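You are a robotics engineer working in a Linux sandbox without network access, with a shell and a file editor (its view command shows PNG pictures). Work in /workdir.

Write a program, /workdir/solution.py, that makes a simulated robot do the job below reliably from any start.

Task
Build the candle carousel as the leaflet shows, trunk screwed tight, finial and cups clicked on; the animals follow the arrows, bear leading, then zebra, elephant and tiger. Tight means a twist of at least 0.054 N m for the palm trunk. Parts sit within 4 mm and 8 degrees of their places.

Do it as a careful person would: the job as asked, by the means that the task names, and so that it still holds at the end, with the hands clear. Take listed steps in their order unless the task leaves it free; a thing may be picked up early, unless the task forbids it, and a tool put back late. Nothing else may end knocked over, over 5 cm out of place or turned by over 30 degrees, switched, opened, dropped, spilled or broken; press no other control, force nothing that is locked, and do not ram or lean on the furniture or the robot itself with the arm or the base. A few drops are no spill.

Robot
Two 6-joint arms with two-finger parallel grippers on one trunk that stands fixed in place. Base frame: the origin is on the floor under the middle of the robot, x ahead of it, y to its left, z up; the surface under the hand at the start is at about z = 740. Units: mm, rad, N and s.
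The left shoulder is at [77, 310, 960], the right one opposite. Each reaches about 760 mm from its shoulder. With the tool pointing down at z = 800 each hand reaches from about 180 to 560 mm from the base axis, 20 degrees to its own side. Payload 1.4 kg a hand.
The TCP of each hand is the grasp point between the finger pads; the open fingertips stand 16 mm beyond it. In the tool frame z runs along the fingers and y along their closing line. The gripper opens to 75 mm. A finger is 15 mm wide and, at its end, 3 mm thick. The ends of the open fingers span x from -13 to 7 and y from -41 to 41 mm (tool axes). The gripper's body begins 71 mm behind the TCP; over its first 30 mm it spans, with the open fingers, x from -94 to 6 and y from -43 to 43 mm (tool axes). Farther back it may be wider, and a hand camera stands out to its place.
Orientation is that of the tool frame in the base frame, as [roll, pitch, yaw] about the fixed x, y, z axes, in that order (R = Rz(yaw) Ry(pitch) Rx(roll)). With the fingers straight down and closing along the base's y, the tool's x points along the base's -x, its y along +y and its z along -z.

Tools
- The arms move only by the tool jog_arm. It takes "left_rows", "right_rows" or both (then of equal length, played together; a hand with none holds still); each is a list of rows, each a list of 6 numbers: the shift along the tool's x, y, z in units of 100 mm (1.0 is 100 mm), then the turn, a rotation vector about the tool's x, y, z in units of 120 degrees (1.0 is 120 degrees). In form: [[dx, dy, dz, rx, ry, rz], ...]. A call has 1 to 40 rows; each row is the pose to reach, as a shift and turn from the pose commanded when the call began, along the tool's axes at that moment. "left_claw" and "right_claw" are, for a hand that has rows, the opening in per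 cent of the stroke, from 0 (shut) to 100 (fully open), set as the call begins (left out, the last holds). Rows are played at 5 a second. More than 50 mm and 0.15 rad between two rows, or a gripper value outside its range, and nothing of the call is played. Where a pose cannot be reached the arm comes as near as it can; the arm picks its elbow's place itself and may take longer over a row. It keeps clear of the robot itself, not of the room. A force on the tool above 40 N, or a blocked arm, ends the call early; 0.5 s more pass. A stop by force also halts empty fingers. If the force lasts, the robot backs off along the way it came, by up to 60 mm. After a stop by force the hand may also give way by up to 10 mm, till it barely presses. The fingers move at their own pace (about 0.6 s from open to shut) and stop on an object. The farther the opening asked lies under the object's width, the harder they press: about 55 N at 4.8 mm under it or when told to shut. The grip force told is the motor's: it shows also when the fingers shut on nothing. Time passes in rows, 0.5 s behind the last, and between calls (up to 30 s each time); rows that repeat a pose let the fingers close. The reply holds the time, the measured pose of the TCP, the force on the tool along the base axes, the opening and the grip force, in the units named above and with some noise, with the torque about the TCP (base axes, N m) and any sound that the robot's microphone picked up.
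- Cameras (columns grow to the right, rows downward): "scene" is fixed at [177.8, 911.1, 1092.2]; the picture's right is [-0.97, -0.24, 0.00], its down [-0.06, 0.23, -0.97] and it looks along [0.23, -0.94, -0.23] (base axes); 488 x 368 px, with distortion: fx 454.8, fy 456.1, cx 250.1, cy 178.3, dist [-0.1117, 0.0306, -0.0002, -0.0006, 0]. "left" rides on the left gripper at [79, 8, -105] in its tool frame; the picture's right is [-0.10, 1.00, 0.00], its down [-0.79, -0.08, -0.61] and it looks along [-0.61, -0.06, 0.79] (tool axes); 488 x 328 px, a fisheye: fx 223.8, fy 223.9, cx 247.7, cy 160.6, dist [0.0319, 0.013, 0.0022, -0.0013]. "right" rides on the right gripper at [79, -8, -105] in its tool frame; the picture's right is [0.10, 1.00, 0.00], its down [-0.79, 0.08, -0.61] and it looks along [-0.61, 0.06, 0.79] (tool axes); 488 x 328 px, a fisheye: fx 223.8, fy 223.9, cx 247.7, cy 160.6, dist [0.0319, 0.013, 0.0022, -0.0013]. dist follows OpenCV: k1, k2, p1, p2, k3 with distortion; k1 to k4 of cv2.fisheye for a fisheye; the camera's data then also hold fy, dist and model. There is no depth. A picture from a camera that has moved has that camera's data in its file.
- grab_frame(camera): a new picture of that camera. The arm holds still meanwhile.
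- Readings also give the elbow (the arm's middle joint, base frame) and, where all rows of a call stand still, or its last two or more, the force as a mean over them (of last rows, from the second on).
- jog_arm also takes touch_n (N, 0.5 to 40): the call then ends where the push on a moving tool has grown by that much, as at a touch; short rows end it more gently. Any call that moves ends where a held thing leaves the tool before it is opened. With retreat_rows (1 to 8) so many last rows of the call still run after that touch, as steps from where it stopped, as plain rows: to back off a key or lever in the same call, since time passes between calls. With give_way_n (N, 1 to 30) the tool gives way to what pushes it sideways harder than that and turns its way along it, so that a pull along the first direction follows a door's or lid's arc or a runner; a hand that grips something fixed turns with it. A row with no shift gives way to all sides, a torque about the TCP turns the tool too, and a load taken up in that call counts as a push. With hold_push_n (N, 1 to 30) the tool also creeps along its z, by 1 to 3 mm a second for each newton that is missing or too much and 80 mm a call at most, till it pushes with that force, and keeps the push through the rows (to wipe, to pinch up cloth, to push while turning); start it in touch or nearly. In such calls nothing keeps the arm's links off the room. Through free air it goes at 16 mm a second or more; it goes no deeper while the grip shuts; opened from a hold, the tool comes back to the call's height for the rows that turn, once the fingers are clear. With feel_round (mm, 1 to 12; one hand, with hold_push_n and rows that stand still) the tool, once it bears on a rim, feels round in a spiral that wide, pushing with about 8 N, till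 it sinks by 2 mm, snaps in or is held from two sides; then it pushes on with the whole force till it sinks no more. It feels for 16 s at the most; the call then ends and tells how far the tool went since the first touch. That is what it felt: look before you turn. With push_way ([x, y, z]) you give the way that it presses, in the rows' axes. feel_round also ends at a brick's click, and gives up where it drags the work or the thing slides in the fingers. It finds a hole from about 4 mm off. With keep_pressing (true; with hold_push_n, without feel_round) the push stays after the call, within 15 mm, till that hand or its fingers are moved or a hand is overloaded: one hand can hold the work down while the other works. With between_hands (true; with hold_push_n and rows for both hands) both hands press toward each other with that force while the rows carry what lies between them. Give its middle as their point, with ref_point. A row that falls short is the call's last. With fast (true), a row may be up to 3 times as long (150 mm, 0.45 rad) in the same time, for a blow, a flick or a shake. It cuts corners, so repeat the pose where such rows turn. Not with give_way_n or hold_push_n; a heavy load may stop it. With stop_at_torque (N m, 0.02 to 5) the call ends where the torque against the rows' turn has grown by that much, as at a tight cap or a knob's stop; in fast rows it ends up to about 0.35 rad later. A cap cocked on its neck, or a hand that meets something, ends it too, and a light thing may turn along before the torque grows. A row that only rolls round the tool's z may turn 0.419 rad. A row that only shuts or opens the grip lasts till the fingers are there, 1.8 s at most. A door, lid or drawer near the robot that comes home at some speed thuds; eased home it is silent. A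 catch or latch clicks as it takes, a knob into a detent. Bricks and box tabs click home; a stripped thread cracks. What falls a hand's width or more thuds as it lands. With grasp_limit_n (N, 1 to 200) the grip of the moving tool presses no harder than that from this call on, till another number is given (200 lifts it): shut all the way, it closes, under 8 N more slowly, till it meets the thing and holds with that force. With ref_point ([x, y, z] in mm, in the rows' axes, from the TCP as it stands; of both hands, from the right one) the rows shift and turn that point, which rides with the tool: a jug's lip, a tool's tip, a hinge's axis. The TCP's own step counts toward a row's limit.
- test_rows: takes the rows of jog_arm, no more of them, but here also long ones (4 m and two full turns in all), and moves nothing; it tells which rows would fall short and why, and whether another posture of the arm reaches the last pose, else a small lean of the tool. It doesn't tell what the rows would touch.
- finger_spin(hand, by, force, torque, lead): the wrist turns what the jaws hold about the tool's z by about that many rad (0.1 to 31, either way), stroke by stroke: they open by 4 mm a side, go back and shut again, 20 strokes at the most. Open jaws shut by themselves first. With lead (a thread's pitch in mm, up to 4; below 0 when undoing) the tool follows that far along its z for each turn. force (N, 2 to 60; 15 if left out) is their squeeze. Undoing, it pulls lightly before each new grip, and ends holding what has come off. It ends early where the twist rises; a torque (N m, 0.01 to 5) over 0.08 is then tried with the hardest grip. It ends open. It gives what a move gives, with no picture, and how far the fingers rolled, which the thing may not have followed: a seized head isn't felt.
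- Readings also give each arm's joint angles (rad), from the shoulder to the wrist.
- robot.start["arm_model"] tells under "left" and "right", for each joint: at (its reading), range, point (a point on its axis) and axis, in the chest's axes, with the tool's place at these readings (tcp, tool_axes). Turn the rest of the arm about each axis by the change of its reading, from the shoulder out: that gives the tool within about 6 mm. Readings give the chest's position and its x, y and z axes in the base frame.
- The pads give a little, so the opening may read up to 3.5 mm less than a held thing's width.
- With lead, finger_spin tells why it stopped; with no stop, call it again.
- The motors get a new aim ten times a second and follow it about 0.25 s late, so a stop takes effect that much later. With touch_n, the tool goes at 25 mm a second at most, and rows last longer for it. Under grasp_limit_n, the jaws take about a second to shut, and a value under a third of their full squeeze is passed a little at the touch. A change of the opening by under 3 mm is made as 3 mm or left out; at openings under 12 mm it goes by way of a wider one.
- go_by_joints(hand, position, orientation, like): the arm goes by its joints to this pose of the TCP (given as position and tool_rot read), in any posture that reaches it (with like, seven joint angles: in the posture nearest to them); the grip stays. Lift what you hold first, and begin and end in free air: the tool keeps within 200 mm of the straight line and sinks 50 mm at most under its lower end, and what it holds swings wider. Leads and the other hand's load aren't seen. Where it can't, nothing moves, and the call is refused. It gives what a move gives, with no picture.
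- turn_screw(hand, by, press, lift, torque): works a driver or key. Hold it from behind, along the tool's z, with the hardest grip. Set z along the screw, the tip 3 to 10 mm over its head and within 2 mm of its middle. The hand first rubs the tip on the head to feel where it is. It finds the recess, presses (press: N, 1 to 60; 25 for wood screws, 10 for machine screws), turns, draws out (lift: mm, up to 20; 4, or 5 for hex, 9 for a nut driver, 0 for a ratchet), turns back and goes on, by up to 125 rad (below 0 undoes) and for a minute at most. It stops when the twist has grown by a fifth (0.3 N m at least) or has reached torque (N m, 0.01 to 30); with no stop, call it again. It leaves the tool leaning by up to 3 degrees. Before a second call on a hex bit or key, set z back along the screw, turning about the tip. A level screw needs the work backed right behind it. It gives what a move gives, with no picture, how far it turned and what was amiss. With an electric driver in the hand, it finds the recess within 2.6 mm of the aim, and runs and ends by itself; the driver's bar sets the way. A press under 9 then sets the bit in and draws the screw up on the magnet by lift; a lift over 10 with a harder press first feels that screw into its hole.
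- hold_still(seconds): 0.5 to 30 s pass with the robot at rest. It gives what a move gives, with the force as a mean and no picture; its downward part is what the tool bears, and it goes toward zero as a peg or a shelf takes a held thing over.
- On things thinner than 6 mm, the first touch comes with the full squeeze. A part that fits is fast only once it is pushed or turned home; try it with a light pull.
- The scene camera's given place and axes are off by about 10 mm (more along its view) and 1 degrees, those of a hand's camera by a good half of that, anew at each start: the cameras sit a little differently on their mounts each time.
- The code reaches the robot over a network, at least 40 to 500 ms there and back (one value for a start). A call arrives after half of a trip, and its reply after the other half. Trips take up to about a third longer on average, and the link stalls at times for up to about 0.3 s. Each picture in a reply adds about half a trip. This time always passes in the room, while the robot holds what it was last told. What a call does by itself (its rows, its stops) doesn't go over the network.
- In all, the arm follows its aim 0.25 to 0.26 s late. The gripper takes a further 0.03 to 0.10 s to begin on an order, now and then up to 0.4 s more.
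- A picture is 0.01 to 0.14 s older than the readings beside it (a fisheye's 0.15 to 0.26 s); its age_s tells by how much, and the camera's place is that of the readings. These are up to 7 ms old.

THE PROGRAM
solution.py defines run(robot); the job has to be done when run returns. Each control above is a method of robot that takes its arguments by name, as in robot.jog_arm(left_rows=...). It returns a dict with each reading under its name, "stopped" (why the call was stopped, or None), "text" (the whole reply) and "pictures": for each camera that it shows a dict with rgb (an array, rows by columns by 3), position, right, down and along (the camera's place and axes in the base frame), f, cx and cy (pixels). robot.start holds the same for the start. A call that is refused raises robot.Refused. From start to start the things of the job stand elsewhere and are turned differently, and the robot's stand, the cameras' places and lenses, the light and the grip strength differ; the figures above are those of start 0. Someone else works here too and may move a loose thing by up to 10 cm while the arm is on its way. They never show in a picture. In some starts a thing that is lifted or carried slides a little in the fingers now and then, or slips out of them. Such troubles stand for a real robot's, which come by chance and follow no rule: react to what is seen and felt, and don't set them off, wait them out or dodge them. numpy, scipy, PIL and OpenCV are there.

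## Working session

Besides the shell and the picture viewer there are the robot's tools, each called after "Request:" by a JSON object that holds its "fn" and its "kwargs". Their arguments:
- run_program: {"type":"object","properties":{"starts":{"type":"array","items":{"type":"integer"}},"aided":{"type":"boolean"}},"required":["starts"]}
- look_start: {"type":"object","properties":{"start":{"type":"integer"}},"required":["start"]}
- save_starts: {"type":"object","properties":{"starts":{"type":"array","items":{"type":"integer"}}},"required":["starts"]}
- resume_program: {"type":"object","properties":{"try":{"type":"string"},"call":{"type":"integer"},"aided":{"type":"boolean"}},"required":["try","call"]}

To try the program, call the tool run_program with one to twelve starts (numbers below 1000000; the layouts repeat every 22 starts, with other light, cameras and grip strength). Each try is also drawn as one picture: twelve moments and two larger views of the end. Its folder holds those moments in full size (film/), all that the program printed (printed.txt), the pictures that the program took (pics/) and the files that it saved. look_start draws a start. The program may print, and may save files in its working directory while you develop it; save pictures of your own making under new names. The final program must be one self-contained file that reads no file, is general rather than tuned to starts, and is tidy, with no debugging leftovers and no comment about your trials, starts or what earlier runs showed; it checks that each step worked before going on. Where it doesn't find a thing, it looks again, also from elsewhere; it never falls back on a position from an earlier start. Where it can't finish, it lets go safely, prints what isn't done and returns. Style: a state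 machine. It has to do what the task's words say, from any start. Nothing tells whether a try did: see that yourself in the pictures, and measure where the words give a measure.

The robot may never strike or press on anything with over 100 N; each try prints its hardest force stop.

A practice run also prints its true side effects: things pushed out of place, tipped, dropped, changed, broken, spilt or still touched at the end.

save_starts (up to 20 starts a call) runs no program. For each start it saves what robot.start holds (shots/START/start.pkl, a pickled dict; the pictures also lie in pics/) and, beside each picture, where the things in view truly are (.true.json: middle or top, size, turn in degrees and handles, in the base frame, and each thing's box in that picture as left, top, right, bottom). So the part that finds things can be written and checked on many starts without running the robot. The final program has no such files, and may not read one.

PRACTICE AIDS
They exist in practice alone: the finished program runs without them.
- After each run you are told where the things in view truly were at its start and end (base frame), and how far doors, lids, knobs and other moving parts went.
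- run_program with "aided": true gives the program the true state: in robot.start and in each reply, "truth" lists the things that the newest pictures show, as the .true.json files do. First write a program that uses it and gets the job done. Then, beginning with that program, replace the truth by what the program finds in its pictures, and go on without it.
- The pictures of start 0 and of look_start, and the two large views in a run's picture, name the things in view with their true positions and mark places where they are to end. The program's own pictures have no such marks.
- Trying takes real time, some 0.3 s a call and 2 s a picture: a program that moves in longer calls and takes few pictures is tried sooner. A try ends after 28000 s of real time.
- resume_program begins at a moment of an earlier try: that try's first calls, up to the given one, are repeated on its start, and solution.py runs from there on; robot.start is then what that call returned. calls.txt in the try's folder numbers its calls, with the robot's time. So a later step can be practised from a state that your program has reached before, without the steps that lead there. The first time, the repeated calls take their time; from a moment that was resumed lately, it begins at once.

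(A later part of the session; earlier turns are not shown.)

```bash
cd /workdir; cat src/d_parts.py src/e_see.py
```

```text
# ------------------------------------------------------------------ shapes

SIGHT_STEPS = np.cumsum(np.r_[1.0, np.geomspace(0.9, 11, 24)])   # where a line of sight is tried for what hides a point


class Solid:
    """An anticlockwise outline in x and z, spun round z or drawn out to both sides along y."""

    CELL, BORDER = 0.25, 24.0

    def __init__(self, outline, half_width=None, at=(0, 0, 0), plain=False):
        self.outline, self.half_width, self.at = np.array(outline, float), half_width, np.array(at, float)
        whole = self.outline
        if half_width is None and whole[:, 0].min() == 0:
            whole = np.where(whole[:, :1] == 0, whole - [3, 0], whole)
        self.low, self.high = whole.min(0) - self.BORDER, whole.max(0) + self.BORDER
        inside = np.zeros(np.ceil((self.high - self.low) / self.CELL).astype(int)[::-1] + 1, np.uint8)
        cv2.fillPoly(inside, [np.round((whole - self.low) / self.CELL * 16).astype(np.int32)], 1, shift=4)
        outer, inner = (cv2.distanceTransform(m, cv2.DIST_L2, cv2.DIST_MASK_PRECISE) for m in (1 - inside, inside))
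        self.field = (outer - inner + inside) * self.CELL
        self.edges = np.zeros((0, 4, 3)) if plain else self.spun_edges() if half_width is None else self.drawn_edges()
        self.edges[:, 0] += self.at
        reach = np.abs(self.outline[:, 0]).max()
        across = reach if half_width is None else half_width
        self.box = self.at + [[-reach, -across, self.outline[:, 1].min()], [reach, across, self.outline[:, 1].max()]]

    def skin(self, spacing):
        """Points spread over its surface."""
        points = []
        for start, run, _, _ in self.sides():
            for point in np.linspace(start, start + run, int(np.ceil(norm(run) / spacing)), endpoint=False):
                if self.half_width is None:
                    count = 4 * int(np.ceil(point[0] * np.pi / 2 / spacing)) or 1
                    points += list(rot_z(np.arange(count) * 2 * np.pi / count) @ point)
                else:
                    points += [point + [0, y, 0] for y in (-self.half_width, self.half_width)]
        return self.at + points

    def sides(self):
        """For each side of the outline: its start and run, its normal and that of the side before."""
        start = np.insert(self.outline, 1, 0, axis=1)
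        run = np.roll(start, -1, 0) - start
        normal = unit(np.cross(run, [0, 1, 0])) * -1
        return zip(start, run, normal, np.roll(normal, 1, 0))

    def spun_edges(self):
        """Bits of edge as rows of: middle, run, and the normals of the two faces that meet there."""
        count = int(np.clip(self.outline[:, 0].max() * 5, 24, 160))
        step = 2 * np.pi / count
        bits = []
        for start, run, normal, before in self.sides():
            if start[0] > 0:
                bits.append([start, [0, start[0] * step, 0], normal, before])
            if run[2] != 0 and start[0] + run[0] / 2 > 0:
                bits += [[p, r, rot_z(step / 2) @ normal, rot_z(-step / 2) @ normal] for p, r in cut(start, run)]
        return np.vstack([np.array(bits) @ rot_z(step * k).T for k in range(count)])

    def drawn_edges(self):
        out = np.array([0.0, 1.0, 0.0])
        bits = []
        for start, run, normal, before in self.sides():
            bits += [[p, r, normal, before] for p, r in cut(start - self.half_width * out, 2 * self.half_width * out)]
            for way in (out, -out):
                bits += [[p, r, normal, way] for p, r in cut(start + self.half_width * way, run)]
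        return np.array(bits)

    def distance(self, points):
        p = points - self.at
        flat = np.stack([np.hypot(p[:, 0], p[:, 1]) if self.half_width is None else p[:, 0], p[:, 2]], 1)
        near = np.clip(flat, self.low, self.high)
        column, row = ((near - self.low) / self.CELL + 0.5).astype(int).T
        distance = self.field[row, column] + norm(flat - near)
        if self.half_width is None:
            return distance
        beside = np.abs(p[:, 1]) - self.half_width
        return np.where(np.minimum(distance, beside) > 0, np.hypot(distance, beside), np.maximum(distance, beside))


def cut(start, run):
    """A straight line in bits, each as its middle and its run."""
    count = int(np.clip(np.ceil(norm(run) / 1.3), 1, 50))
    return [(start + run * (k + 0.5) / count, run / count) for k in range(count)]


def drawing(corners, z):
    """The edges of a closed figure on a level face."""
    start = np.insert(np.array(corners, float), 2, z, axis=1)
    return np.array([[p, r, UP, UP] for a, b in zip(start, np.roll(start, -1, 0)) for p, r in cut(a, b - a)])


def rod(radius, top, bottom=0.0, **rest):
    return Solid([(0, bottom), (radius, bottom), (radius, top), (0, top)], **rest)


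def tube(radius, bore, top):
    return Solid([(bore, 0), (radius, 0), (radius, top), (bore, top)])


def pin(radius, top, bottom, bevel, **rest):
    return Solid([(0, bottom), (radius, bottom), (radius, top - bevel), (radius - bevel, top), (0, top)], **rest)


def block(length, width, height, **rest):
    return Solid([(-length / 2, 0), (length / 2, 0), (length / 2, height), (-length / 2, height)], width / 2, **rest)


def vanes(count, half_rim, tilt):
    """The rims of thin vanes round the z axis, from half of one rim as radius, half width and height."""
    radius, across, height = np.vstack([half_rim, np.multiply(half_rim, [1, -1, 1])[::-1]]).T
    rim = np.stack([radius, across * np.cos(tilt), height + across * np.sin(tilt)], 1)
    return rim @ rot_z(np.arange(count) * 2 * np.pi / count).mT


class Shape:
    """Solids, drawn figures and thin sheets that make up a part; its origin is the middle of its underside.

    Its bulk is room that it takes up without filling it.
    """

    def __init__(self, *solids, figures=(), sheets=np.zeros((0, 3, 3)), bulk=()):
        self.solids, self.opaque, self.sheets = solids + bulk, solids, sheets
        rims = [[[p, r, UP, -UP] for a, b in zip(rim, rim[1:]) for p, r in cut(a, b - a)] for rim in sheets]
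        self.edges = np.vstack([s.edges for s in solids] + list(figures) + rims)
        bend = (self.edges[:, 2] * self.edges[:, 3]).sum(1)
        self.sharp = (bend < 0.8) | (np.arange(len(bend)) >= sum(len(s.edges) for s in solids))
        self.box = np.array([np.min([s.box[0] for s in self.solids], 0), np.max([s.box[1] for s in self.solids], 0)])
        self.height = self.box[1, 2]
        self.skins = [s.skin(6 + norm(np.ptp(self.box, axis=0)) / 25) for s in self.solids]
        self.skin = np.vstack(self.skins)

    def distance(self, points):
        return np.min([s.distance(points) for s in self.solids], 0)

    def hides(self, points, ways):
        """Which points it hides from a camera that lies these ways from them."""
        sight = points[:, None] + ways[:, None] * SIGHT_STEPS[:, None]
        near = ((sight > self.box[0]) & (sight < self.box[1])).all(-1)
        near[near] = np.min([s.distance(sight[near]) for s in self.opaque], 0) < -0.2
        return near.any(1) | screened(self.sheets, points, ways)


def screened(sheets, points, ways):
    """Which of some rays meet a thin sheet."""
    middles = np.repeat(sheets.mean(1), sheets.shape[1], 0)
    a, b = (corners.reshape(-1, 3) - middles for corners in (sheets, np.roll(sheets, 1, 1)))
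    to_plane = np.linalg.inv(np.stack([a, b, np.cross(a, b)], -1) + 1e-6 * np.eye(3))
    starts, runs = (points - middles[:, None]) @ to_plane.mT, ways @ to_plane.mT
    lengths = -starts[..., 2] / (runs[..., 2] + 1e-12)
    u, v, _ = np.moveaxis(starts + lengths[..., None] * runs, -1, 0)
    return ((lengths > 2) & (u >= 0) & (v >= 0) & (u + v <= 1)).any(0)


def animal(outline):
    return Shape(block(30, 16, 8), Solid(outline, 6.0))


QUARTERS = np.arange(4) * np.pi / 2
BASE_TOP, STUD_RADIUS, STUD_TOP = 18.0, 78.0, 27.0
DISC_TOP, POCKET_FLOOR, POCKET_RADIUS, HUB_TOP = 11.0, 4.0, 36.0, 33.5
WOOD_TOP = 68.0
RACK_TOP, RACK_FLOOR = 18.0, 8.0
POCKET = np.array([[-8.3, -15.3], [8.3, -15.3], [8.3, 15.3], [-8.3, 15.3]]) + [POCKET_RADIUS, 0]

RACK_HOLES = np.array([[x, -25.0] for x in (-102.5, -52.5, -2.5, 47.5)])
CIRCLE = np.array([heading(a)[:2] for a in np.arange(20) * np.pi / 10])
LEAF = [(8.5, 2.9, 6.8), (13, 5.6, 9), (19, 6.8, 9.9), (27, 5.2, 8), (35.6, 0.3, 2.6)]
BLADE = [(11.5, 4.5, 9), (60.2, 14.7, 9), (64.3, 13.8, 9), (66, 11.2, 9)]

SHAPES = {
    "rack": Shape(block(249, 92, RACK_TOP), figures=[drawing(9.3 * CIRCLE + hole, RACK_TOP) for hole in RACK_HOLES]),
    "base": Shape(Solid([(0, 0), (98, 0), (98, 13), (93, BASE_TOP), (0, BASE_TOP)]), pin(3, 60, BASE_TOP, 1),
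                  *(pin(3, STUD_TOP, BASE_TOP, 0.8, at=STUD_RADIUS * heading(a + np.pi / 4)) for a in QUARTERS)),
    "collar": Shape(tube(10, 3.25, 16)),
    "turntable": Shape(rod(54, DISC_TOP), pin(10, HUB_TOP, DISC_TOP, 0.6), pin(3, 43, HUB_TOP, 0.8),
                       figures=[drawing(POCKET @ rot_z(a)[:2, :2].T, DISC_TOP) for a in QUARTERS]),
    "bear": animal([(-14.3, 8), (-5.5, 8), (-5, 15), (3, 15.5), (3.5, 8), (12, 8), (11.5, 20), (22, 23), (22.2, 25),
                    (20.5, 28.5), (16.5, 30), (15, 35), (12, 35.3), (10, 32.5), (4, 35.5), (-8, 34.8), (-15.3, 30.5),
                    (-16.5, 18.5)]),
    "zebra": animal([(-14, 8), (-8.8, 8), (-8, 21.2), (5.8, 21.2), (6.6, 8), (11.2, 8), (11.5, 24.2), (14.4, 34),
                     (19.6, 30.5), (22, 33.2), (12.2, 45.5), (4.7, 33), (-11, 33), (-13.8, 31), (-16.2, 26),
                     (-17.2, 19.3), (-14.3, 21.2)]),
    "elephant": animal([(-15, 8), (-7.2, 8), (-6.5, 17.3), (2.2, 17.2), (2.5, 8), (9.6, 8), (10, 23.2), (15.6, 24.2),
                        (17.4, 11.7), (21, 11.7), (22.2, 22.7), (20.5, 33.5), (15.2, 39.8), (8.4, 40.4), (3.5, 37.5),
                        (-8.2, 37.8), (-15, 33.5), (-17.4, 24.7)]),
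    "tiger": animal([(-13.5, 8), (-7.9, 8), (-6.9, 17.2), (6.7, 17.2), (7.7, 8), (13.3, 8), (13.4, 21.5), (19, 22.5),
                     (22, 25.5), (21.3, 29.5), (18, 32), (16.5, 34.5), (11, 29.5), (-12.5, 28.7), (-16, 27.8),
                     (-18.4, 35.6), (-20.7, 34.6), (-18.4, 25.3), (-14.5, 22.8)]),
    "trunk": Shape(rod(8.5, WOOD_TOP), pin(3, 130, WOOD_TOP, 1)),
    "crown": Shape(tube(8, 3.3, 22), sheets=vanes(6, LEAF, 0.0), bulk=(rod(36, 9, plain=True),)),
    "fan": Shape(tube(11, 3.3, 28), sheets=vanes(8, BLADE, 0.36), bulk=(rod(66, 13, plain=True),)),
    "finial": Shape(Solid([(3.2, 0), (9, 0), (9, 3), (6, 4.5), (6, 7), (8, 10), (9.7, 12.7), (10.2, 15.5), (9.7, 18.3),
                           (8, 21.2), (5.5, 23.4), (2.8, 25.2), (0, 27.5), (0, 10), (3.2, 10)])),
    "cup": Shape(Solid([(3.2, 0), (8.2, 0), (8.2, 11), (14, 12.5), (14, 13.7), (8.7, 12.8), (8.7, 30), (6.9, 30), (6.9, 14), (0, 14),
                        (0, 10), (3.2, 10)])),
    "candle": Shape(Solid([(0, 0), (5.3, 0), (6.3, 1.5), (6.3, 54), (1.8, 62), (0, 62)])),
}
MANNED_TURNTABLE = Shape(rod(54, DISC_TOP, plain=True), rod(46, 48, plain=True))
# On the trunk these two spin freely, so their vanes count as discs.
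SEATED_SHAPES = {"crown": Shape(*SHAPES["crown"].solids), "fan": Shape(*SHAPES["fan"].solids, pin(3, 38, 28, 1))}


class Thing:
    """A shape at a place."""

    def __init__(self, name, position, axes=np.eye(3), shape=None):
        self.name, self.position, self.axes = name, np.array(position, float), axes
        self.shape = shape or SHAPES[name]
        self.seat, self.fast, self.sought = None, False, False

    def point(self, local):
        return self.position + np.asarray(local, float) @ self.axes.T

    def middle(self):
        return self.point(self.shape.box.mean(0))

    def yaw(self):
        return bearing(self.axes[:, 0])

    def moved(self, position=None, axes=None):
        return Thing(self.name, self.position if position is None else position,
                     self.axes if axes is None else axes, self.shape)

    def take(self, other):
        """Adopts another's pose."""
        self.position, self.axes = other.position, other.axes

    def bounds(self):
        skin = self.axes @ self.shape.skin.T
        return self.position + skin.min(1) - 1, self.position + skin.max(1) + 1

    def hides(self, points, ways):
        return self.shape.hides((points - self.position) @ self.axes, ways @ self.axes)

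    def distance(self, points, limit):
        """How far each of some points lies outside it, up to the limit."""
        limit, near = np.broadcast_to(limit, len(points)), np.arange(len(points))
        low, high = self.bounds()
        for k in (2, 1, 0):
            near = near[np.abs(points[near, k] - (low[k] + high[k]) / 2) < (high[k] - low[k]) / 2 + limit[near]]
        distance = limit.astype(float)
        if len(near):
            distance[near] = np.minimum(self.shape.distance((points[near] - self.position) @ self.axes), limit[near])
        return distance

# ------------------------------------------------------------ finding things

ANIMALS = ("bear", "zebra", "elephant", "tiger")
PAINTS_OF = {"base": ["brown"], "rack": ["pine"], "turntable": ["pine", "brass"], "fan": ["pine", "red"], "crown": ["green"],
             "trunk": ["brown"], "candle": ["red"], "collar": ["brass"], "finial": ["brass"], "cup": ["brass"],
             "bear": ["brown"], "zebra": ["white"], "elephant": ["grey"], "tiger": ["orange"]}
FALLEN = {"collar": [90], "cup": [67, 108, 180], "finial": [85], "candle": [90], "trunk": [90],
          **{name: [-87, 87] for name in ANIMALS}}   # the tilts, in degrees, at which a part can rest beside upright
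TOPS = {"rack": [RACK_TOP, RACK_FLOOR], "base": [BASE_TOP], "turntable": [DISC_TOP]}
FOLDS = {"base": 4, "turntable": 4, "fan": 8, "crown": 6}   # how often a part repeats itself round its axis


def resting(name, spot, axes, floor=TABLE):
    """A part lying or standing on a floor with its middle over a spot."""
    thing = Thing(name, [0, 0, 0], axes)
    return thing.moved(np.r_[spot[:2] - thing.middle()[:2], floor - thing.bounds()[0][2] - 1])


def is_round(name, axes):
    """Whether a part that rests so looks the same from all sides."""
    return name not in (*ANIMALS, *FOLDS, "rack") and abs(axes[2, 2]) > 0.98


def nearest_shots(shots, point, count):
    seeing = [shot for shot in shots if in_view(shot, point[None])[0]]
    return sorted(seeing, key=lambda shot: norm(shot.place - point))[:count]


def floors_at(spot, things):
    """The heights on which something could rest at a spot."""
    floors, bare = [], True
    for thing in things:
        if thing.name in TOPS:
            gap = thing.distance(np.array([[*spot[:2], thing.position[2] + 6]]), 10)[0]
            floors += [thing.position[2] + top for top in TOPS[thing.name] if gap < 5]
            bare &= gap > -5
    return floors + [TABLE] * bool(bare)


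@cache
def template(name, tilt):
    """Points on top of a resting part, and points in a band around it."""
    thing = resting(name, np.zeros(2), rot_x(np.radians(tilt)), 0.0)
    low, high = thing.bounds()
    cell = np.sqrt(np.prod((high - low)[:2])) / 10
    pad = 3 * cell + 4
    grid = np.stack(np.meshgrid(*(np.arange(a - pad, b + pad, cell) for a, b in zip(low[:2], high)),
                                np.arange(1, high[2], 1.5), indexing="ij"), -1)
    inside = thing.distance(grid.reshape(-1, 3), 5).reshape(grid.shape[:3]) < 0.8
    tops = np.concatenate([grid[:, :, 0, :2], (inside * grid[..., 2]).max(2, keepdims=True) - 2], -1)
    off = ndimage.distance_transform_edt(~inside.any(2)) * cell
    band = tops[(off > 3) & (off < 4 + 2 * cell)]
    band[:, 2] = np.median(tops[off == 0, 2])
    return tops[off == 0], band


def silhouette(shot, things):
    mask = np.zeros(shot.rgb.shape[:2], np.uint8)
    for thing in things:
        for skin in thing.shape.skins:
            cv2.fillConvexPoly(mask, np.int32(16 * cv2.convexHull(np.float32(shot.pixels(thing.point(skin))))), 1, shift=4)
    return mask


def overlap(thing, shots):
    """How well a thing's outline and the patch of its paint cover each other in some pictures, from 0 to 1."""
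    shares = []
    for shot in shots:
        outline = silhouette(shot, [thing])
        around = cv2.distanceTransform(1 - outline, cv2.DIST_L2, 3) < 0.4 * np.sqrt(outline.sum())
        painted = sum(paint_numbers(shot) == PAINT_NUMBER[paint] for paint in PAINTS_OF[thing.name]).astype(np.uint8)
        painted = cv2.erode(cv2.dilate(painted, disc(3)), disc(2))[around & ~shot.covered] > 0
        inside = outline[around & ~shot.covered] > 0
        shares.append((painted & inside).sum() / max((painted | inside).sum(), 1))
    return np.median(shares) if shares else 0.0


class Chart:
    """Which paints the pictures agree on, over a patch of the table and at several heights."""

    CELL = np.array([3.0, 3.0, 8.0])

    def __init__(self, shots, low, high):
        self.shots = shots
        self.corner = np.r_[low, TABLE + 5]
        self.grid = np.stack(np.meshgrid(*map(np.arange, self.corner, np.r_[high, TABLE + 62], self.CELL), indexing="ij"), -1)
        self.votes = votes(shots, self.grid)

    def covers(self, point):
        return (point[:2] > self.corner[:2] + 15).all() and (point[:2] < self.grid[-1, -1, 0, :2] - 15).all()

    def field(self, name, known):
        """The votes for a part's paints, but for those that known things account for."""
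        field = sum(self.votes[paint] for paint in PAINTS_OF[name])
        for thing in known:
            if set(PAINTS_OF[thing.name]) & set(PAINTS_OF[name]):
                outline = cv2.convexHull(((thing.point(thing.shape.skin) - self.corner) / self.CELL)[:, 1::-1].round().astype(np.int32))
                field[ndimage.binary_dilation(cv2.fillConvexPoly(np.zeros(field.shape[:2], np.uint8), outline, 1))] = 0
        return field

    def peaks(self, field, size, count):
        """The middles of the strongest patches of some size."""
        blur = [size / 4 / self.CELL[0]] * 2 + [0]
        height = (ndimage.gaussian_filter(field, blur) - ndimage.gaussian_filter(field, np.multiply(blur, 2.2))).max(2)
        top = (height == ndimage.maximum_filter(height, int(size / self.CELL[0]) | 1)) & (height > 0.04)
        return self.grid[top][np.argsort(-height[top])[:count], 0]

    def poses(self, name, field, spot, known):
        """The ways a part could rest near a spot, each with how well the paints bear it out."""
        rng, found = np.random.default_rng(0), []
        for tilt in [0] + FALLEN.get(name, []):
            on, band = template(name, tilt)
            points, size = np.vstack([on, band]), np.ptp(on[:, :2])
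            weights = np.r_[np.full(len(on), 1 / len(on)), np.full(len(band), -1 / len(band))]
            yaws = [0.0] if is_round(name, rot_x(np.radians(tilt))) or name in FOLDS else QUARTERS
            for floor in floors_at(spot, known):
                for yaw in yaws:
                    best = np.r_[spot[:2], yaw]
                    for spread in (1.0, 0.4, 0.15):
                        tries = best + spread * rng.uniform(-1, 1, (100, 3)) * [size / 4, size / 4, 0.7 * (len(yaws) > 1)]
                        places = points @ rot_z(tries[:, 2]).mT + np.insert(tries[:, None, :2], 2, floor, axis=2)
                        cells = np.clip(np.round((places - self.corner) / self.CELL).astype(int), 0, np.array(field.shape) - 1)
                        scores = field[tuple(np.moveaxis(cells, -1, 0))] @ weights
                        best = tries[scores.argmax()]
                    pose = resting(name, best, rot_z(best[2]) @ rot_x(np.radians(tilt)), floor)
                    found.append((scores.max() * (1 if (tilt == 0) != (name == "finial") else 0.7), pose))
        return sorted(found, key=lambda pair: -pair[0])

    def find(self, names, known, rise=0.5):
        """The parts of these names that can be made out beside the known things."""
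        sightings = []
        for name in dict.fromkeys(names):
            field = self.field(name, known)
            alike = sum(PAINTS_OF[other] == PAINTS_OF[name] for other in names)
            size = np.sqrt(np.prod(np.ptp(template(name, 0)[0][:, :2], axis=0)))
            spots = [self.poses(name, field, spot, known)[:4] for spot in self.peaks(field, size, alike + 10)]
            for poses in sorted(spots, key=lambda poses: -poses[0][0])[:alike + 3]:
                if name in FOLDS:
                    poses = [(poses[0][0], poses[0][1].moved(axes=rot_z(yaw))) for yaw in np.arange(0, 2 * np.pi / FOLDS[name], 0.2)]
                for score, pose in poses:
                    if score > max(0.7 * poses[0][0], 0.4 * max(other[0][0] for other in spots), 0.1):
                        prior = doubt(2.5, 0.0 if is_round(name, pose.axes) else 0.07 if name in (*FOLDS, "rack") else 0.2, rise)
                        shots = nearest_shots(self.shots, pose.middle(), 6)
                        seen = fit(pose, shots, prior, known)
                        seen.floor = pose.bounds()[0][2] + 1
                        seen.score = overlap(seen, shots)
                        seen.merit = seen.match + seen.score - 0.1 * (pose.axes[2, 2] < 0.98 and name != "finial")
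                        sightings.append(seen)
        self.sightings = sightings  # DBG
        return assign(names, [seen for seen in sightings if seen.match > 0.4])


def assign(names, sightings):
    """The best choice of one sighting for each name, no two of them at one place."""
    places = []
    for seen in sorted(sightings, key=lambda seen: -seen.merit):
        place = next((p for p in places if norm((p[0].middle() - seen.middle())[:2]) < 17), None)
        if place is None:
            places.append(place := [])
        place.append(seen)
    table = [[next((seen for seen in place if seen.name == name), None) for place in places] for name in names]
    gains = np.array([[max(seen.merit - 0.9, 0) if seen else 0 for seen in row] for row in table])
    return [table[i][j] for i, j in zip(*optimize.linear_sum_assignment(gains, maximize=True)) if gains[i, j] > 0]


def refit_all(things, shots, rise):
    for thing in things:
        prior = doubt(2, 0.0 if is_round(thing.name, thing.axes) else 0.05, rise)
        thing.take(fit(thing, nearest_shots(shots, thing.middle(), 8), prior, [t for t in things if t is not thing]))


def level_by(things, shots, calibrations):
    """Levels the arms' frames by where things were found to rest, and sets those on their floors."""
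    floors = np.array([thing.floor for thing in things])
    feet = np.array([[*thing.middle()[:2], thing.bounds()[0][2] + 1] for thing in things])
    level(shots, calibrations, feet - np.outer(floors - TABLE, UP))
    for thing in things:
        thing.position = thing.position + (thing.floor - thing.bounds()[0][2] - 1) * UP
    refit_all(things, shots, 0.3)


class Clutter:
    """Whatever the pictures show on and beside the table that is no part of the job."""

    CELL, LOW_THINGS = 6.0, 130.0
    CORNER, END = np.array([60.0, -690.0, TABLE + 2]), np.array([900.0, 660.0, TABLE + 480])

    def __init__(self, shots, things):
        def numbers(shot):
            return np.where(cv2.dilate(silhouette(shot, things), disc(4)), PAINT_NUMBER["table"], paint_numbers(shot))

        xs, ys, zs = map(np.arange, self.CORNER, self.END, [self.CELL] * 3)
        levels = np.arange(0, 170, 12.0)
        seen = votes(shots, np.stack(np.meshgrid(xs, ys, zs[0] + levels, indexing="ij"), -1), numbers)
        through = seen.pop("table")
        bare = through[..., 0] > 0.3
        front = np.argmax(bare[:, np.abs(ys) < 400].mean(1) > 0.7)
        wall = np.argmax(bare[front + 5:front + 65].mean(0) > 0.5)
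        self.front = xs[front]
        taken = ndimage.binary_opening(~bare, np.ones((3, 3)), border_value=1)
        taken[:front + 3] = taken[:, :wall + 2] = False
        blobs, count = ndimage.label(taken)
        taken &= (ndimage.mean(sum(seen.values())[..., 0], blobs, range(count + 1)) > 0.15)[blobs]
        blocked = np.cumprod(through < 0.4, 2).sum(2) * taken
        tall = ndimage.binary_opening(blocked == len(levels), np.ones((5, 5)), border_value=1) & taken
        tall &= (xs > self.front + 390)[:, None]
        tall = ndimage.binary_propagation(tall & (xs > self.front + 520)[:, None], mask=tall)
        self.heights = ndimage.grey_dilation(np.minimum(12.0 * blocked, self.LOW_THINGS), 3)
        self.heights[ndimage.binary_dilation(tall, iterations=2, mask=taken)] = self.heights[:, :wall] = np.inf
        self.field = np.float32(ndimage.distance_transform_edt(zs - TABLE > self.heights[..., None]) - 0.5) * self.CELL

    def distance(self, points, limit):
        cells = ((points - self.CORNER) / self.CELL).clip(0, np.array(self.field.shape) - 1).T
        distance = self.field[tuple(np.int32(cells + 0.5))].astype(float)
        near = distance < limit + self.CELL
        distance[near] = ndimage.map_coordinates(self.field, cells[:, near], order=1)
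        return np.minimum(distance, limit)
```

```bash
cd /workdir; cat src/e_fit.py src/c_cal.py; cat exp/e50.py; cat dry.py
```

```text
# -------------------------------------------- fitting shapes to the pictures

TONES = np.array([[0.35, 0.45, 0.2], [1.3, -1.3, 0], [0.0, 1.0, -1.0]], np.float32)   # lightness and two hues
SAMPLE = 0.5                                                                          # pixels
SWELL = 0.4                                                                           # pixels
SPREAD = np.random.default_rng(0).normal(size=(1200, 6))


def sample(image, pixels):
    pixels = pixels.astype(np.float32)
    flat = cv2.remap(image, pixels[..., 0].reshape(len(pixels), -1), pixels[..., 1].reshape(len(pixels), -1),
                     cv2.INTER_LINEAR, borderMode=cv2.BORDER_REPLICATE)
    return flat.reshape(pixels.shape[:-1] + image.shape[2:])


def in_view(shot, points):
    """Which points lie inside the picture and are not behind the hand."""
    pixels = np.round(shot.pixels(points)).astype(int)
    inside = ((pixels > 2) & (pixels < shot.lens.size - 3)).all(-1)
    pixels = np.clip(pixels, 0, shot.lens.size - 1)
    in_hand = (points - shot.tcp) @ shot.tool
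    before_fingers = (norm(in_hand) < 70) & ((np.abs(in_hand[..., 1]) < shot.width / 2 + 1.5) | (in_hand[..., 0] > FINGER_FRONT))
    return inside & (~shot.covered[pixels[..., 1], pixels[..., 0]] | before_fingers)


def unhidden(place, points, things):
    """Which points none of the things hides from a camera's place."""
    seen, ways = np.ones(len(points), bool), unit(place - points)
    for thing in things:
        offsets = thing.middle() - points
        aside = offsets - ways * np.clip((offsets * ways).sum(1), 0, SIGHT_STEPS[-1])[:, None]
        rows = np.flatnonzero(seen & (norm(aside) < norm(np.ptp(thing.shape.box, axis=0)) / 2))
        if len(rows):
            seen[rows] = ~thing.hides(points[rows], ways[rows])
    return seen


def visible_edges(shot, thing, others):
    """The middles and runs of the bits of a thing's edges that a picture shows, and for its outline the way outward."""
    edges = thing.shape.edges
    to_camera = (shot.place - thing.position) @ thing.axes - edges[:, 0]
    facing = np.einsum("nki,ni->nk", edges[:, 2:], to_camera) > 0
    rim = facing[:, 0] != facing[:, 1]
    edges, rim = (rows[rim | (facing[:, 0] & thing.shape.sharp)] for rows in (edges, rim))
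    points = thing.point(edges[:, 0])
    keep = in_view(shot, points)
    stride = keep.sum() // 260 + 1
    edges, points, rim = edges[keep][::stride] @ thing.axes.T, points[keep][::stride], rim[keep][::stride]
    outward = unit(edges[:, 2] + edges[:, 3])
    keep = unhidden(shot.place, points + 0.3 * outward, [thing] + others)
    return points[keep], stride * edges[keep, 1], (outward * rim[:, None])[keep]


class Trace:
    """How sharply a picture changes on short lines across the edges that a thing would show there."""

    def __init__(self, shot, points, runs, outward, pivot, reach):
        sight = points.mean(0) - shot.place
        self.wobble = linalg.block_diag(shot.doubt + (0.2 + 0.002 * norm(sight)) ** 2 * np.eye(3) + 0.012 ** 2 * np.outer(sight, sight),
                                        SWELL ** 2)
        self.scale = shot.lens.focal[0] / norm(sight)  # DBG
        pixels = shot.pixels(points)
        run = shot.pixels(points + runs / 2) - shot.pixels(points - runs / 2)
        along = unit(run)
        self.across = along[:, ::-1] * [1, -1]
        self.weights = np.minimum(norm(run), 3.0) / 3
        shifts = np.stack([((shot.pixels(points + 0.1 * e) - pixels) * self.across).sum(1) for e in np.eye(3)], 1) * 10
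        self.slopes = np.c_[shifts, np.cross(points - pivot, shifts), np.sign((shifts * outward).sum(1))]
        self.offsets = np.arange(-reach, reach + SAMPLE / 2, SAMPLE)
        lines = pixels[:, None] + self.across[:, None] * self.offsets[:, None]
        colour = sum(sample(shot.rgb, lines + k * along[:, None]).astype(np.float32) for k in (-1, 0, 1)) / 3
        change = norm(ndimage.gaussian_filter1d(np.log(colour + 25) @ TONES.T, 1.3, axis=1, order=1)) / SAMPLE
        self.strength = change / (change + 0.07)
        self.strength[sample(shot.covered.view(np.uint8), lines) > shot.covered.view(np.uint8)[
            tuple(np.round(pixels[:, ::-1]).astype(int).T)][:, None]] = 0.2
        middle = self.strength[:, 1:-1]
        rise, fall = middle - self.strength[:, :-2], middle - self.strength[:, 2:]
        clarity = ((rise > 0) & (fall >= 0)) * np.clip(middle - 0.15, 0, 0.45) / 0.45
        peaks = np.arange(len(middle))[:, None], np.argsort(-clarity, axis=1)[:, :int(reach / 3) + 2]
        self.clarity, rise, fall = clarity[peaks], rise[peaks], fall[peaks]
        self.places = self.offsets[peaks[1] + 1] + SAMPLE / 2 * np.clip((rise - fall) / np.maximum(rise + fall, 1e-6), -1, 1)

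    def scores(self, steps, blur):
        """How well the edges would lie after each of some small moves."""
        table = ndimage.gaussian_filter1d(self.strength, blur / SAMPLE, axis=1)
        table -= ndimage.gaussian_filter1d(self.strength, (2 * blur + 1.5) / SAMPLE, axis=1)
        rows = np.arange(len(table))[::2]
        index = (steps @ self.slopes[rows, :6].T / SAMPLE).astype(np.float32) + np.float32(len(self.offsets) / 2)
        return table.take(index.clip(0, len(self.offsets) - 1).astype(np.int32) + rows * len(self.offsets)) @ self.weights[rows]

    def nearest(self, step, width):
        """For each line the offset of the edge nearest to where a move puts it, and how clear that edge is."""
        merit = self.clarity * np.exp(-0.5 * ((self.places - (self.slopes @ step)[:, None]) / width) ** 2)
        best = np.arange(len(merit)), merit.argmax(1)
        return self.places[best], merit[best]

    def equations(self, step, width):
        """Normal equations for the move, from the edges nearest to where a move puts them."""
        offsets, merit = self.nearest(step, width)
        weighted = self.slopes.T * merit * self.weights / 0.6 ** 2
        return weighted @ self.slopes, weighted @ offsets


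def refine(traces, step, stiffness, total):
    """Pulls a move onto the edges; gives merit, move and stiffness.

    Each picture may sit a little off, and may show the outline a little swollen or shrunk.
    """
    free, moves = [0, 1, 2, 6], np.zeros((len(traces), 7))
    moves[:, :6] = step
    for width in (1.5, 1.0, 0.8):
        normals, targets = map(np.array, zip(*(t.equations(move, width) for t, move in zip(traces, moves))))
        give = np.linalg.inv(normals[:, free][..., free] + np.linalg.inv([t.wobble for t in traces]))
        ease = normals[:, :6, free] @ give
        normal = (normals[:, :6, :6] - ease @ normals[:, free, :6]).sum(0) + stiffness
        step = np.linalg.solve(normal, (targets[:, :6] - np.matvec(ease, targets[:, free])).sum(0) - stiffness @ total)
        moves[:] = np.r_[step, 0]
        moves[:, free] += np.matvec(give, targets[:, free] - normals[:, free, :6] @ step)
    refine.fat = np.mean([m[6] / t.scale for m, t in zip(moves, traces)])  # DBG
    return sum(t.nearest(move, 0.8)[1] @ t.weights for t, move in zip(traces, moves)), step, normal


def doubt(shift, turn_z=0.0, rise=None, tilt=0.0):
    """A covariance of a pose: shifts in mm, turns in rad."""
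    return np.diag([shift, shift, shift if rise is None else rise, tilt, tilt, turn_z]) ** 2 + 1e-10 * np.eye(6)


def fit(thing, shots, prior, others=(), pivot=None):
    """The pose near a thing's own that suits the pictures best.

    The result carries its covariance and its match: the share of its edges that the pictures bear out.
    """
    pivot = thing.middle() if pivot is None else pivot
    root, stiffness = np.linalg.cholesky(prior), np.linalg.inv(prior)
    total, posed = np.zeros(6), thing.moved()
    posed.match, posed.evidence, posed.covariance = 0.0, 0.0, prior
    for search in (1.0, 0.25, 0.0):
        centre = pivot + total[:3]
        traces = []
        for shot in shots:
            points, runs, outward = visible_edges(shot, posed, list(others))
            if len(points) >= 8:
                scale = shot.lens.focal[0] / norm(points - shot.place).min()
                swing = np.sqrt(prior.diagonal()[:3].max() + prior.diagonal()[3:].max() * norm(points - centre).max() ** 2)
                traces.append(Trace(shot, points, runs, outward, centre, np.ceil(4 + min(2.5 * search * swing * scale, 26))))
        if not traces:
            return posed
        starts = [np.zeros(6)]
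        if search:
            steps = search * SPREAD[:int(search * len(SPREAD))] @ root.T
            lines = np.vstack([t.slopes[:, :6] for t in traces])
            apart = lines.T @ lines / len(lines)
            scores = sum(t.scores(steps, np.clip(search * np.sqrt(np.trace(apart @ prior)) / 5, 0.4, 1.5)) for t in traces)
            for _ in range(5 if search == 1 else 2):
                starts.append(steps[np.argmax(scores)])
                scores[((steps - starts[-1]) @ apart * (steps - starts[-1])).sum(1) < 1.5] = -np.inf
        merit, step, normal = max((refine(traces, start, stiffness, total) for start in starts),
                                  key=lambda r: r[0] * (1 - 0.01 * (total + r[1]) @ stiffness @ (total + r[1])))
        total += step
        posed = thing.moved(pivot + total[:3] + turn(total[3:]) @ (thing.position - pivot), turn(total[3:]) @ thing.axes)
        posed.evidence = sum(t.weights.sum() for t in traces)
        posed.match, posed.covariance = merit / posed.evidence, np.linalg.inv(normal)
        posed.fat = refine.fat  # DBG
    return posed


def best_fit(guesses, shots, others=(), pivot=None):
    """Fits poses, each with its doubt; a later one has to suit clearly better to be taken."""
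    best = None
    for pose, prior in guesses:
        seen = fit(pose, shots, prior, others, pivot)
        if best is None or seen.match > best.match + 0.05:
            best = seen
    return best

# -------------------------------------------------------- self-calibration

JOINT_SLACK = np.array([0.8, 0.5, 0.5, 0.5, 0.6, 0.5]) * 1e-3


def features(shot):
    """Rays and descriptors of the corners that a picture shows beside the hand."""
    sift = cv2.SIFT_create(contrastThreshold=0.015, enable_precise_upscale=True)
    points, codes = sift.detectAndCompute(cv2.cvtColor(shot.rgb, cv2.COLOR_RGB2GRAY),
                                          (~hand_mask(shot, shot, 6)).astype(np.uint8))
    small = [i for i, point in enumerate(points) if point.size < 10]
    if len(small) < 2:
        return np.tile(UP, (2, 1)), np.zeros((2, 128), np.float32)
    codes = codes[small]
    return shot.lens.rays(np.array([points[i].pt for i in small])), np.sqrt(codes / codes.sum(1, keepdims=True))


def match_features(codes):
    """Pairs of feature numbers that look alike, counted through all pictures."""
    first = np.cumsum([0] + [len(c) for c in codes])
    pairs = []
    for i in range(len(codes)):
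        for j in range(i):
            alike = codes[i] @ codes[j].T
            rows, best = np.arange(len(alike)), alike.argmax(1)
            mutual = alike.argmax(0)[best] == rows
            score = alike[rows, best]
            alike[rows, best] = 0
            good = mutual & (1 - score < 0.55 * (1 - alike.max(1)))
            pairs.append(np.stack([first[i] + rows[good], first[j] + best[good]], 1))
    return np.vstack(pairs)


def link_tracks(shots, shot_of, rays, pairs, tolerance):
    """Joins the pairs whose rays meet into points seen thrice or more."""
    origins = np.array([s.place for s in shots])[shot_of]
    ways = np.einsum("nij,nj->ni", np.array([s.axes for s in shots])[shot_of], rays)
    a, b = pairs.T
    normal, base = np.cross(ways[a], ways[b]), origins[b] - origins[a]
    square = np.maximum((normal ** 2).sum(1), 1e-9)
    along_a = (np.cross(base, ways[b]) * normal).sum(1) / square
    along_b = (np.cross(base, ways[a]) * normal).sum(1) / square
    end_a, end_b = origins[a] + ways[a] * along_a[:, None], origins[b] + ways[b] * along_b[:, None]
    meet = ((np.minimum(along_a, along_b) > 60) & (np.maximum(along_a, along_b) < 1000)
            & (norm(end_a - end_b) < tolerance * (along_a + along_b) / 2) & (end_a[:, 2] > TABLE - 20 - 800 * tolerance))
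    graph = sparse.coo_matrix((np.ones(meet.sum()), (a[meet], b[meet])), shape=(len(rays),) * 2)
    label = sparse.csgraph.connected_components(graph, directed=False)[1]
    key = label * len(shots) + shot_of
    keep = np.bincount(key)[key] == 1
    keep &= np.bincount(label[keep], minlength=label.max() + 1)[label] >= 3
    point_of = np.unique(label[keep], return_inverse=True)[1]
    across = np.eye(3) - ways[keep, :, None] * ways[keep, None]
    matrices = sum_by(point_of, across) + 1e-6 * np.eye(3)
    targets = sum_by(point_of, np.einsum("nij,nj->ni", across, origins[keep]))
    return keep, point_of, np.linalg.solve(matrices, targets[..., None])[..., 0]


def sum_by(index, values, count=None):
    total = np.zeros((count or index.max() + 1,) + values.shape[1:])
    np.add.at(total, index, values)
    return total


def adjust_bundle(shots, calibrations, shot_of, point_of, rays, points, scale):
    """One Gauss-Newton step on the calibrations, the pictures' joints and the points."""
    count, focal = len(shots), shots[0].lens.focal[0]
    to_point = points[point_of] - np.array([s.place for s in shots])[shot_of]
    way = unit(to_point)
    seen = np.einsum("nij,nj->ni", np.array([s.axes for s in shots])[shot_of], rays)
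    error = (way - seen) * focal
    weight = (1 / (1 + (norm(error) / scale) ** 2) / max(0.7 * scale, 0.5))[:, None, None]
    by_point = weight * (np.eye(3) - way[:, :, None] * way[:, None]) * (focal / norm(to_point))[:, None, None]
    by_camera = np.concatenate([-by_point, weight * skew(seen) * focal], 2)
    weighted = error[..., None] * weight
    point_inverse = np.linalg.inv(sum_by(point_of, by_point.mT @ by_point) + 1e-6 * np.eye(3))
    point_slope = sum_by(point_of, by_point.mT @ weighted)[..., 0]
    coupling = np.zeros((count, 6, len(points), 3))
    coupling[shot_of, :, point_of, :] = by_camera.mT @ by_point
    eased = np.einsum("apj,pjk->apk", coupling.reshape(6 * count, -1, 3), point_inverse).reshape(6 * count, -1)
    coupling = coupling.reshape(6 * count, -1)
    normal = linalg.block_diag(*sum_by(shot_of, by_camera.mT @ by_camera, count)) - eased @ coupling.T
    slope = sum_by(shot_of, by_camera.mT @ weighted, count).ravel() - eased @ point_slope.ravel()

    size = len(Calibration.USUAL)
    link = np.zeros((6 * count, 2 * size + 6 * count))
    for i, shot in enumerate(shots):
        calibration = shot.calibration
        tcp, tool = forward(shot.side, shot.true_joints)
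        by_joint = jacobian(shot.side, shot.true_joints, tcp + tool @ calibration.mount()[0])
        by_tilt = np.vstack([np.cross(np.eye(2, 3), shot.place - calibration.middle).T, np.eye(3, 2)])
        by_value = np.hstack([by_joint, linalg.block_diag(shot.axes, shot.tool), np.eye(6, 3), by_tilt])
        by_value[:3, :6] -= calibration.lever
        first = size * SIDES.index(shot.side)
        link[6 * i:6 * i + 6, first:first + size] = by_value
        link[6 * i:6 * i + 6, 2 * size + 6 * i:2 * size + 6 * i + 6] = by_joint
    state = np.concatenate([c.values for c in calibrations] + [s.slack for s in shots])
    usual = np.r_[np.tile(Calibration.USUAL, 2), np.zeros(6 * count)]
    prior = np.r_[np.tile(Calibration.SPREAD, 2), np.tile(JOINT_SLACK, count)] ** -2
    step = -np.linalg.solve(link.T @ normal @ link + np.diag(prior), link.T @ slope + prior * (state - usual))
    state += step
    for calibration, values in zip(calibrations, state[:2 * size].reshape(2, size)):
        calibration.values = values
    for shot, slack in zip(shots, state[2 * size:].reshape(count, 6)):
        shot.slack = slack
        shot.locate()
    pull = point_slope + (coupling.T @ (link @ step)).reshape(-1, 3)
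    return points - np.einsum("pjk,pk->pj", point_inverse, pull), norm(error)


def calibrate(shots, calibrations):
    """Fits both arms' calibrations to the pictures; gives each picture's count of agreeing corners."""
    rays, codes = zip(*(features(s) for s in shots))
    shot_of = np.repeat(np.arange(len(shots)), [len(r) for r in rays])
    rays, pairs = np.vstack(rays), match_features(codes)
    for tolerance, scales in ((0.12, (30, 20, 12, 8, 5, 3, 2)), (0.012, (2, 1.5, 1, 1, 1))):
        keep, point_of, points = link_tracks(shots, shot_of, rays, pairs, tolerance)
        for scale in scales:
            points, error = adjust_bundle(shots, calibrations, shot_of[keep], point_of, rays[keep], points, scale)
    return np.bincount(shot_of[keep][error < 1], minlength=len(shots))


def level(shots, calibrations, feet):
    """Tilts and lifts both arms' frames so that points known to lie on the table do; gives that plane."""
    design = np.c_[np.ones(len(feet)), feet[:, :2] - [450, -100]]
    weights = np.ones(len(feet))
    for _ in range(6):
        weighted = design.T * weights / 0.5 ** 2
        plane = np.linalg.solve(weighted @ design + np.diag(np.array([6.0, 0.01, 0.01]) ** -2), weighted @ (feet[:, 2] - TABLE))
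        weights = 1 / (1 + (feet[:, 2] - TABLE - design @ plane) ** 2)
    tilt, pivot = np.array([-plane[2], plane[1], 0.0]), np.array([450, -100, TABLE + plane[0]])
    for calibration in calibrations:
        calibration.values[12:15] += np.cross(tilt, calibration.middle - pivot) - plane[0] * UP
        calibration.values[15:] += tilt[:2]
    for shot in shots:
        shot.locate()
    return plane

def run(robot):
    link=Link(robot); arms=link.arms; rng=np.random.default_rng(int(abs(robot.start['left_position'][0]*1000+robot.start['right_position'][1]*77))); 
    for a in arms: a.anchor(); a.swing(PARK[a.side],PARK_AXES); a.anchor()
    for a in arms:
        m=1 if a.side=='left' else -1
        for reach,lean in ((30,20),(12,20),(8,25),(5,25),(3,25),(2,20),(5,15),(3,15)):
            T=tool_axes(-m*0.5,np.radians(lean),0.2); ds=np.arange(400,700,0.25); P=np.c_[SHOULDER[a.side][:2]+ds[:,None]*heading(-m*0.2)[:2],ds*0+900]
            r=a.calibration.inverse(P,T[None])[1]; p=P[np.argmin(abs(r-reach))]
            a.swing(p+[-45,m*45,25],T); t0=link.call('hold_still',seconds=0.5)['t']
            try:
                a.follow(in_steps(a.side,[a.true_joints,a.solve(p,T)[0]],20,0.1)); o=[(a.tcp-p).round(1)]; ts=[]
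                for k in range(4): ts.append(link.call('hold_still',seconds=0.5)['t']-t0); o.append((a.tcp-p).round(1))
                _print(a.side,reach,'t%.1f'%ts[0],*o,'aim-q',((a.aim-a.joints)*1000).round(0))
                o=[]
                for k in range(3): a.glide(p,T); o.append((a.tcp-p).round(1))
                a.glide(p-20*UP+a.within_reach(p-20*UP,T)*0,T,pace=9) if a.solve(p-20*UP,T)[1] else None
                _print('      settle',*o,'down',(a.tcp-a.goal[0]).round(1))
            except Trouble as e: _print(a.side,reach,e)
        a.swing(PARK[a.side],PARK_AXES); a.anchor()
    room=Room(arms); out=[]
    class No:
        def distance(s,p,l): return l
    room.clutter=No()
    while len(out)<1300:
        a=arms[rng.integers(2)]; m=1 if a.side=='left' else -1; n=400
        P=np.c_[rng.uniform(130,420,n),m*rng.uniform(-350,480,n),rng.uniform(750,1020,n)-rng.integers(2,size=n)*0]
        P[::2,2]=rng.uniform(750,850,n//2)
        T=tool_axes(rng.uniform(-np.pi,np.pi,n),rng.uniform(-0.9,1.5,n),rng.normal(size=n)*0.2)
        Q,ok=a.solve(P,T); Q=Q[ok]
        tcp,tool=forward(a.side,Q); balls=hand_balls(a.side,40); L,lr=link_balls(a.side,Q); C=np.concatenate([tcp[:,None]+balls[:,:3]@tool.mT,L],1); rad=np.r_[balls[:,3],lr]
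        d=np.min([t.distance(C[:,:-4].reshape(-1,3),120) for t in (*BODY[:2+(a.side=='right')][::1 if a.side=='left' else 2],IDLE_HAND[a.side])],0).reshape(len(Q),-1)-rad[:-4]
        low=(C[...,2]-rad).min(1)
        g=d.min(1); Q=Q[(g>-25)&(g<np.where(rng.random(len(g))<0.8,45,200))&(low>735)][:30]
        for q in Q:
            o,A=forward(a.side,a.aim); p,R=forward(a.side,q[None]); rows=np.c_[(p-o)@A/100,turn_between(np.eye(3),A.T@R)/np.radians(120)]
            try: t=robot.test_rows(**{a.side+'_rows':rows.tolist()})['text']
            except robot.Refused as e: t='refused '+str(e)
            out.append((a.side,q,t))
    pickle.dump((out,[a.joints for a in arms]),open('body.pkl','wb'))
    _print(*[t for _,_,t in out[:12]],sep='\n')
# kinematic dry run of the whole state machine, vision stubbed
import lib,sys,time,pickle,traceback
from lib import *
import i6
G=lib.__dict__
_bs=Route.by_search
class Fake:
    class Refused(Exception): pass
    def __init__(s): s.q={}; s.w={k:75. for k in SIDES}; s.calls=0; s.rows=0; s.looks=0; s.B=None
    def reply(s):
        r=dict(t=1,stopped=None,text='',heard='snap' if s.state=='click' else None)
        for side in SIDES:
            j=s.q[side]; way=1 if side=='right' else -1
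            r[side+'_joint angles']=[way*j[0],j[1],0,j[2]+np.pi/2,j[3]+np.pi/2,-way*j[4]+np.pi/2,-way*j[5]]; r[side+'_width']=s.w[side]; r[side+'_contact_force']=[0,0,0]
        return r
def run_layout(k,verbose=False):
    room=i6.world(k); room.clutter=room.clutter[0]; F=Fake(); F.state=''
    for a in room.arms: F.q[a.side]=a.joints
    F.start=F.reply(); B=Builder(F); out=[]; W=[]; NS=[]; t0=time.time()
    B.room.things,B.room.clutter=room.things,room.clutter
    for a,b in zip(B.room.arms,room.arms): a.calibration.values=b.calibration.values; a.locate(); a.goal=a.tcp,a.tool
    def follow(a,path,push=0.,learn=True):
        a.goal=a.calibration.forward(path[-1]); q=a.calibration.motor_joints(path[-1]); a.joints=a.aim=F.q[a.side]=q; a.play=0; a.locate(); F.calls+=1; F.rows+=len(path)
        if F.state=='click' and push: B.link.clicks+=1
        g,l=B.room.gaps(a,np.array(path),a.width,None,more=B.room.other_arm(a))
        g=g[:,(2*len(FINGER_BALLS) if F.state in('click','screw','tow') else 0):]
        if g.min()<0 and F.state!='tow':
            i,b=np.unravel_index(g.argmin(),g.shape); b+=len(l)-g.shape[1]; hb=hand_balls(a.side,a.width); p,R=a.calibration.forward(path[i]); P=p+R@hb[min(b,len(hb)-1),:3]
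            near=min(B.room.things+[B.room.clutter],key=lambda t:t.distance(P[None],99)[0])
            out.append('<gap%.0f b%d row%d/%d %s %s %s>'%(g.min(),b,i,len(path),F.state,'.'.join(f.name for f in traceback.extract_stack()[-4:-1]),getattr(near,'name','clutter')))
    def grip(a,o): a.width=F.w[a.side]=max(o,B.held.width-1 if o==0 else 0); F.calls+=1
    def look(a):
        F.calls+=1; F.looks+=1
        class S: covered=False; place=a.tcp+a.tool@MOUNT[a.side][0]
        return S
    Arm.follow=follow; Arm.grip=grip; Arm.look=look; Arm.relax=lambda a:None; Arm.anchor=lambda a:None; F.hold_still=lambda **k:F.reply()
    Hand.look_in_hand=lambda *a:None; G['align']=lambda *a:None; G['hand_mask']=G['blade_mask']=lambda *a:False; G['best_fit']=lambda g,*a:g[0][0]
    def seen(t): s=t.moved(); s.match=1; s.covariance=np.eye(6); return s
    G['fit']=lambda t,*a:seen(t)
    G['sight']=lambda room,t,shots:seen(t); G['sight_on_seat']=lambda room,p,seat,shots:(p,True); G['follow_turntable']=lambda *a:-3.
    def tr(*w):
        if verbose: print('   ',*[('%.2f'%x if isinstance(x,float) else x) for x in w])
        if w[0]=='plan': out.append('%s%s%.0f/%.0f%s'%(w[1][:3],w[6][0].upper(),w[5],w[3],'r' if isinstance(w[-1],tuple) else ''))
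        if w[0]=='fetch': out.append('FETCH:%s%s%.0f(w%d h%.0f)'%(w[1][:3],w[6][0].upper(),w[5],w[8],w[10]))
        if w[0]=='grip plan': out.append('[%s%.0f]'%(w[3][0],w[2]))
        if w[0]=='watched from': W.append((w[1],w[4],np.degrees(np.arccos(abs(w[2][1])))))
        if w[0]=='towed': out.append('TOW%s %.1f'%(w[2][:2].astype(int),w[3]))
        if w[0]=='peck' and w[1] in('cup','candle'): out.append('(%s)'%w[2])
    def pr(*w):
        m='***'+' '.join(map(str,w))+'***'
        if m not in out[-6:]: out.append(m)
    G['trace']=tr; G['print']=pr
    def bs(r):
        t=time.time(); c=_bs(r); NS.append(time.time()-t); return c
    Route.by_search=bs
    def spy(n):
        f=getattr(B,n)
        def g(): F.state=n; return f()
        g.__name__=n; setattr(B,n,g)
    for n in 'choose plan pick set_down insert verify look_again click screw tow search find_carousel recover inspect finish'.split(): spy(n)
    B.survey=B.choose
    try: B.run()
    except Exception: out.append(traceback.format_exc())
    out.append('| watch n%d %s search n%d max%.0fs'%(len(W),np.percentile(W,[10,50,90],0).T.astype(int).tolist(),len(NS),max(NS+[0])))
    sys.stdout.write('L%d %.0fs c%d r%d p%d %s\n'%(k,time.time()-t0,F.calls,F.rows,F.looks,' '.join(out))); sys.stdout.flush()
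    return B
print=__builtins__.print if hasattr(__builtins__,'print') else __builtins__['print']
if __name__=='__main__':
    for k in sys.argv[1:]: run_layout(int(k.rstrip('v')),k.endswith('v'))
```

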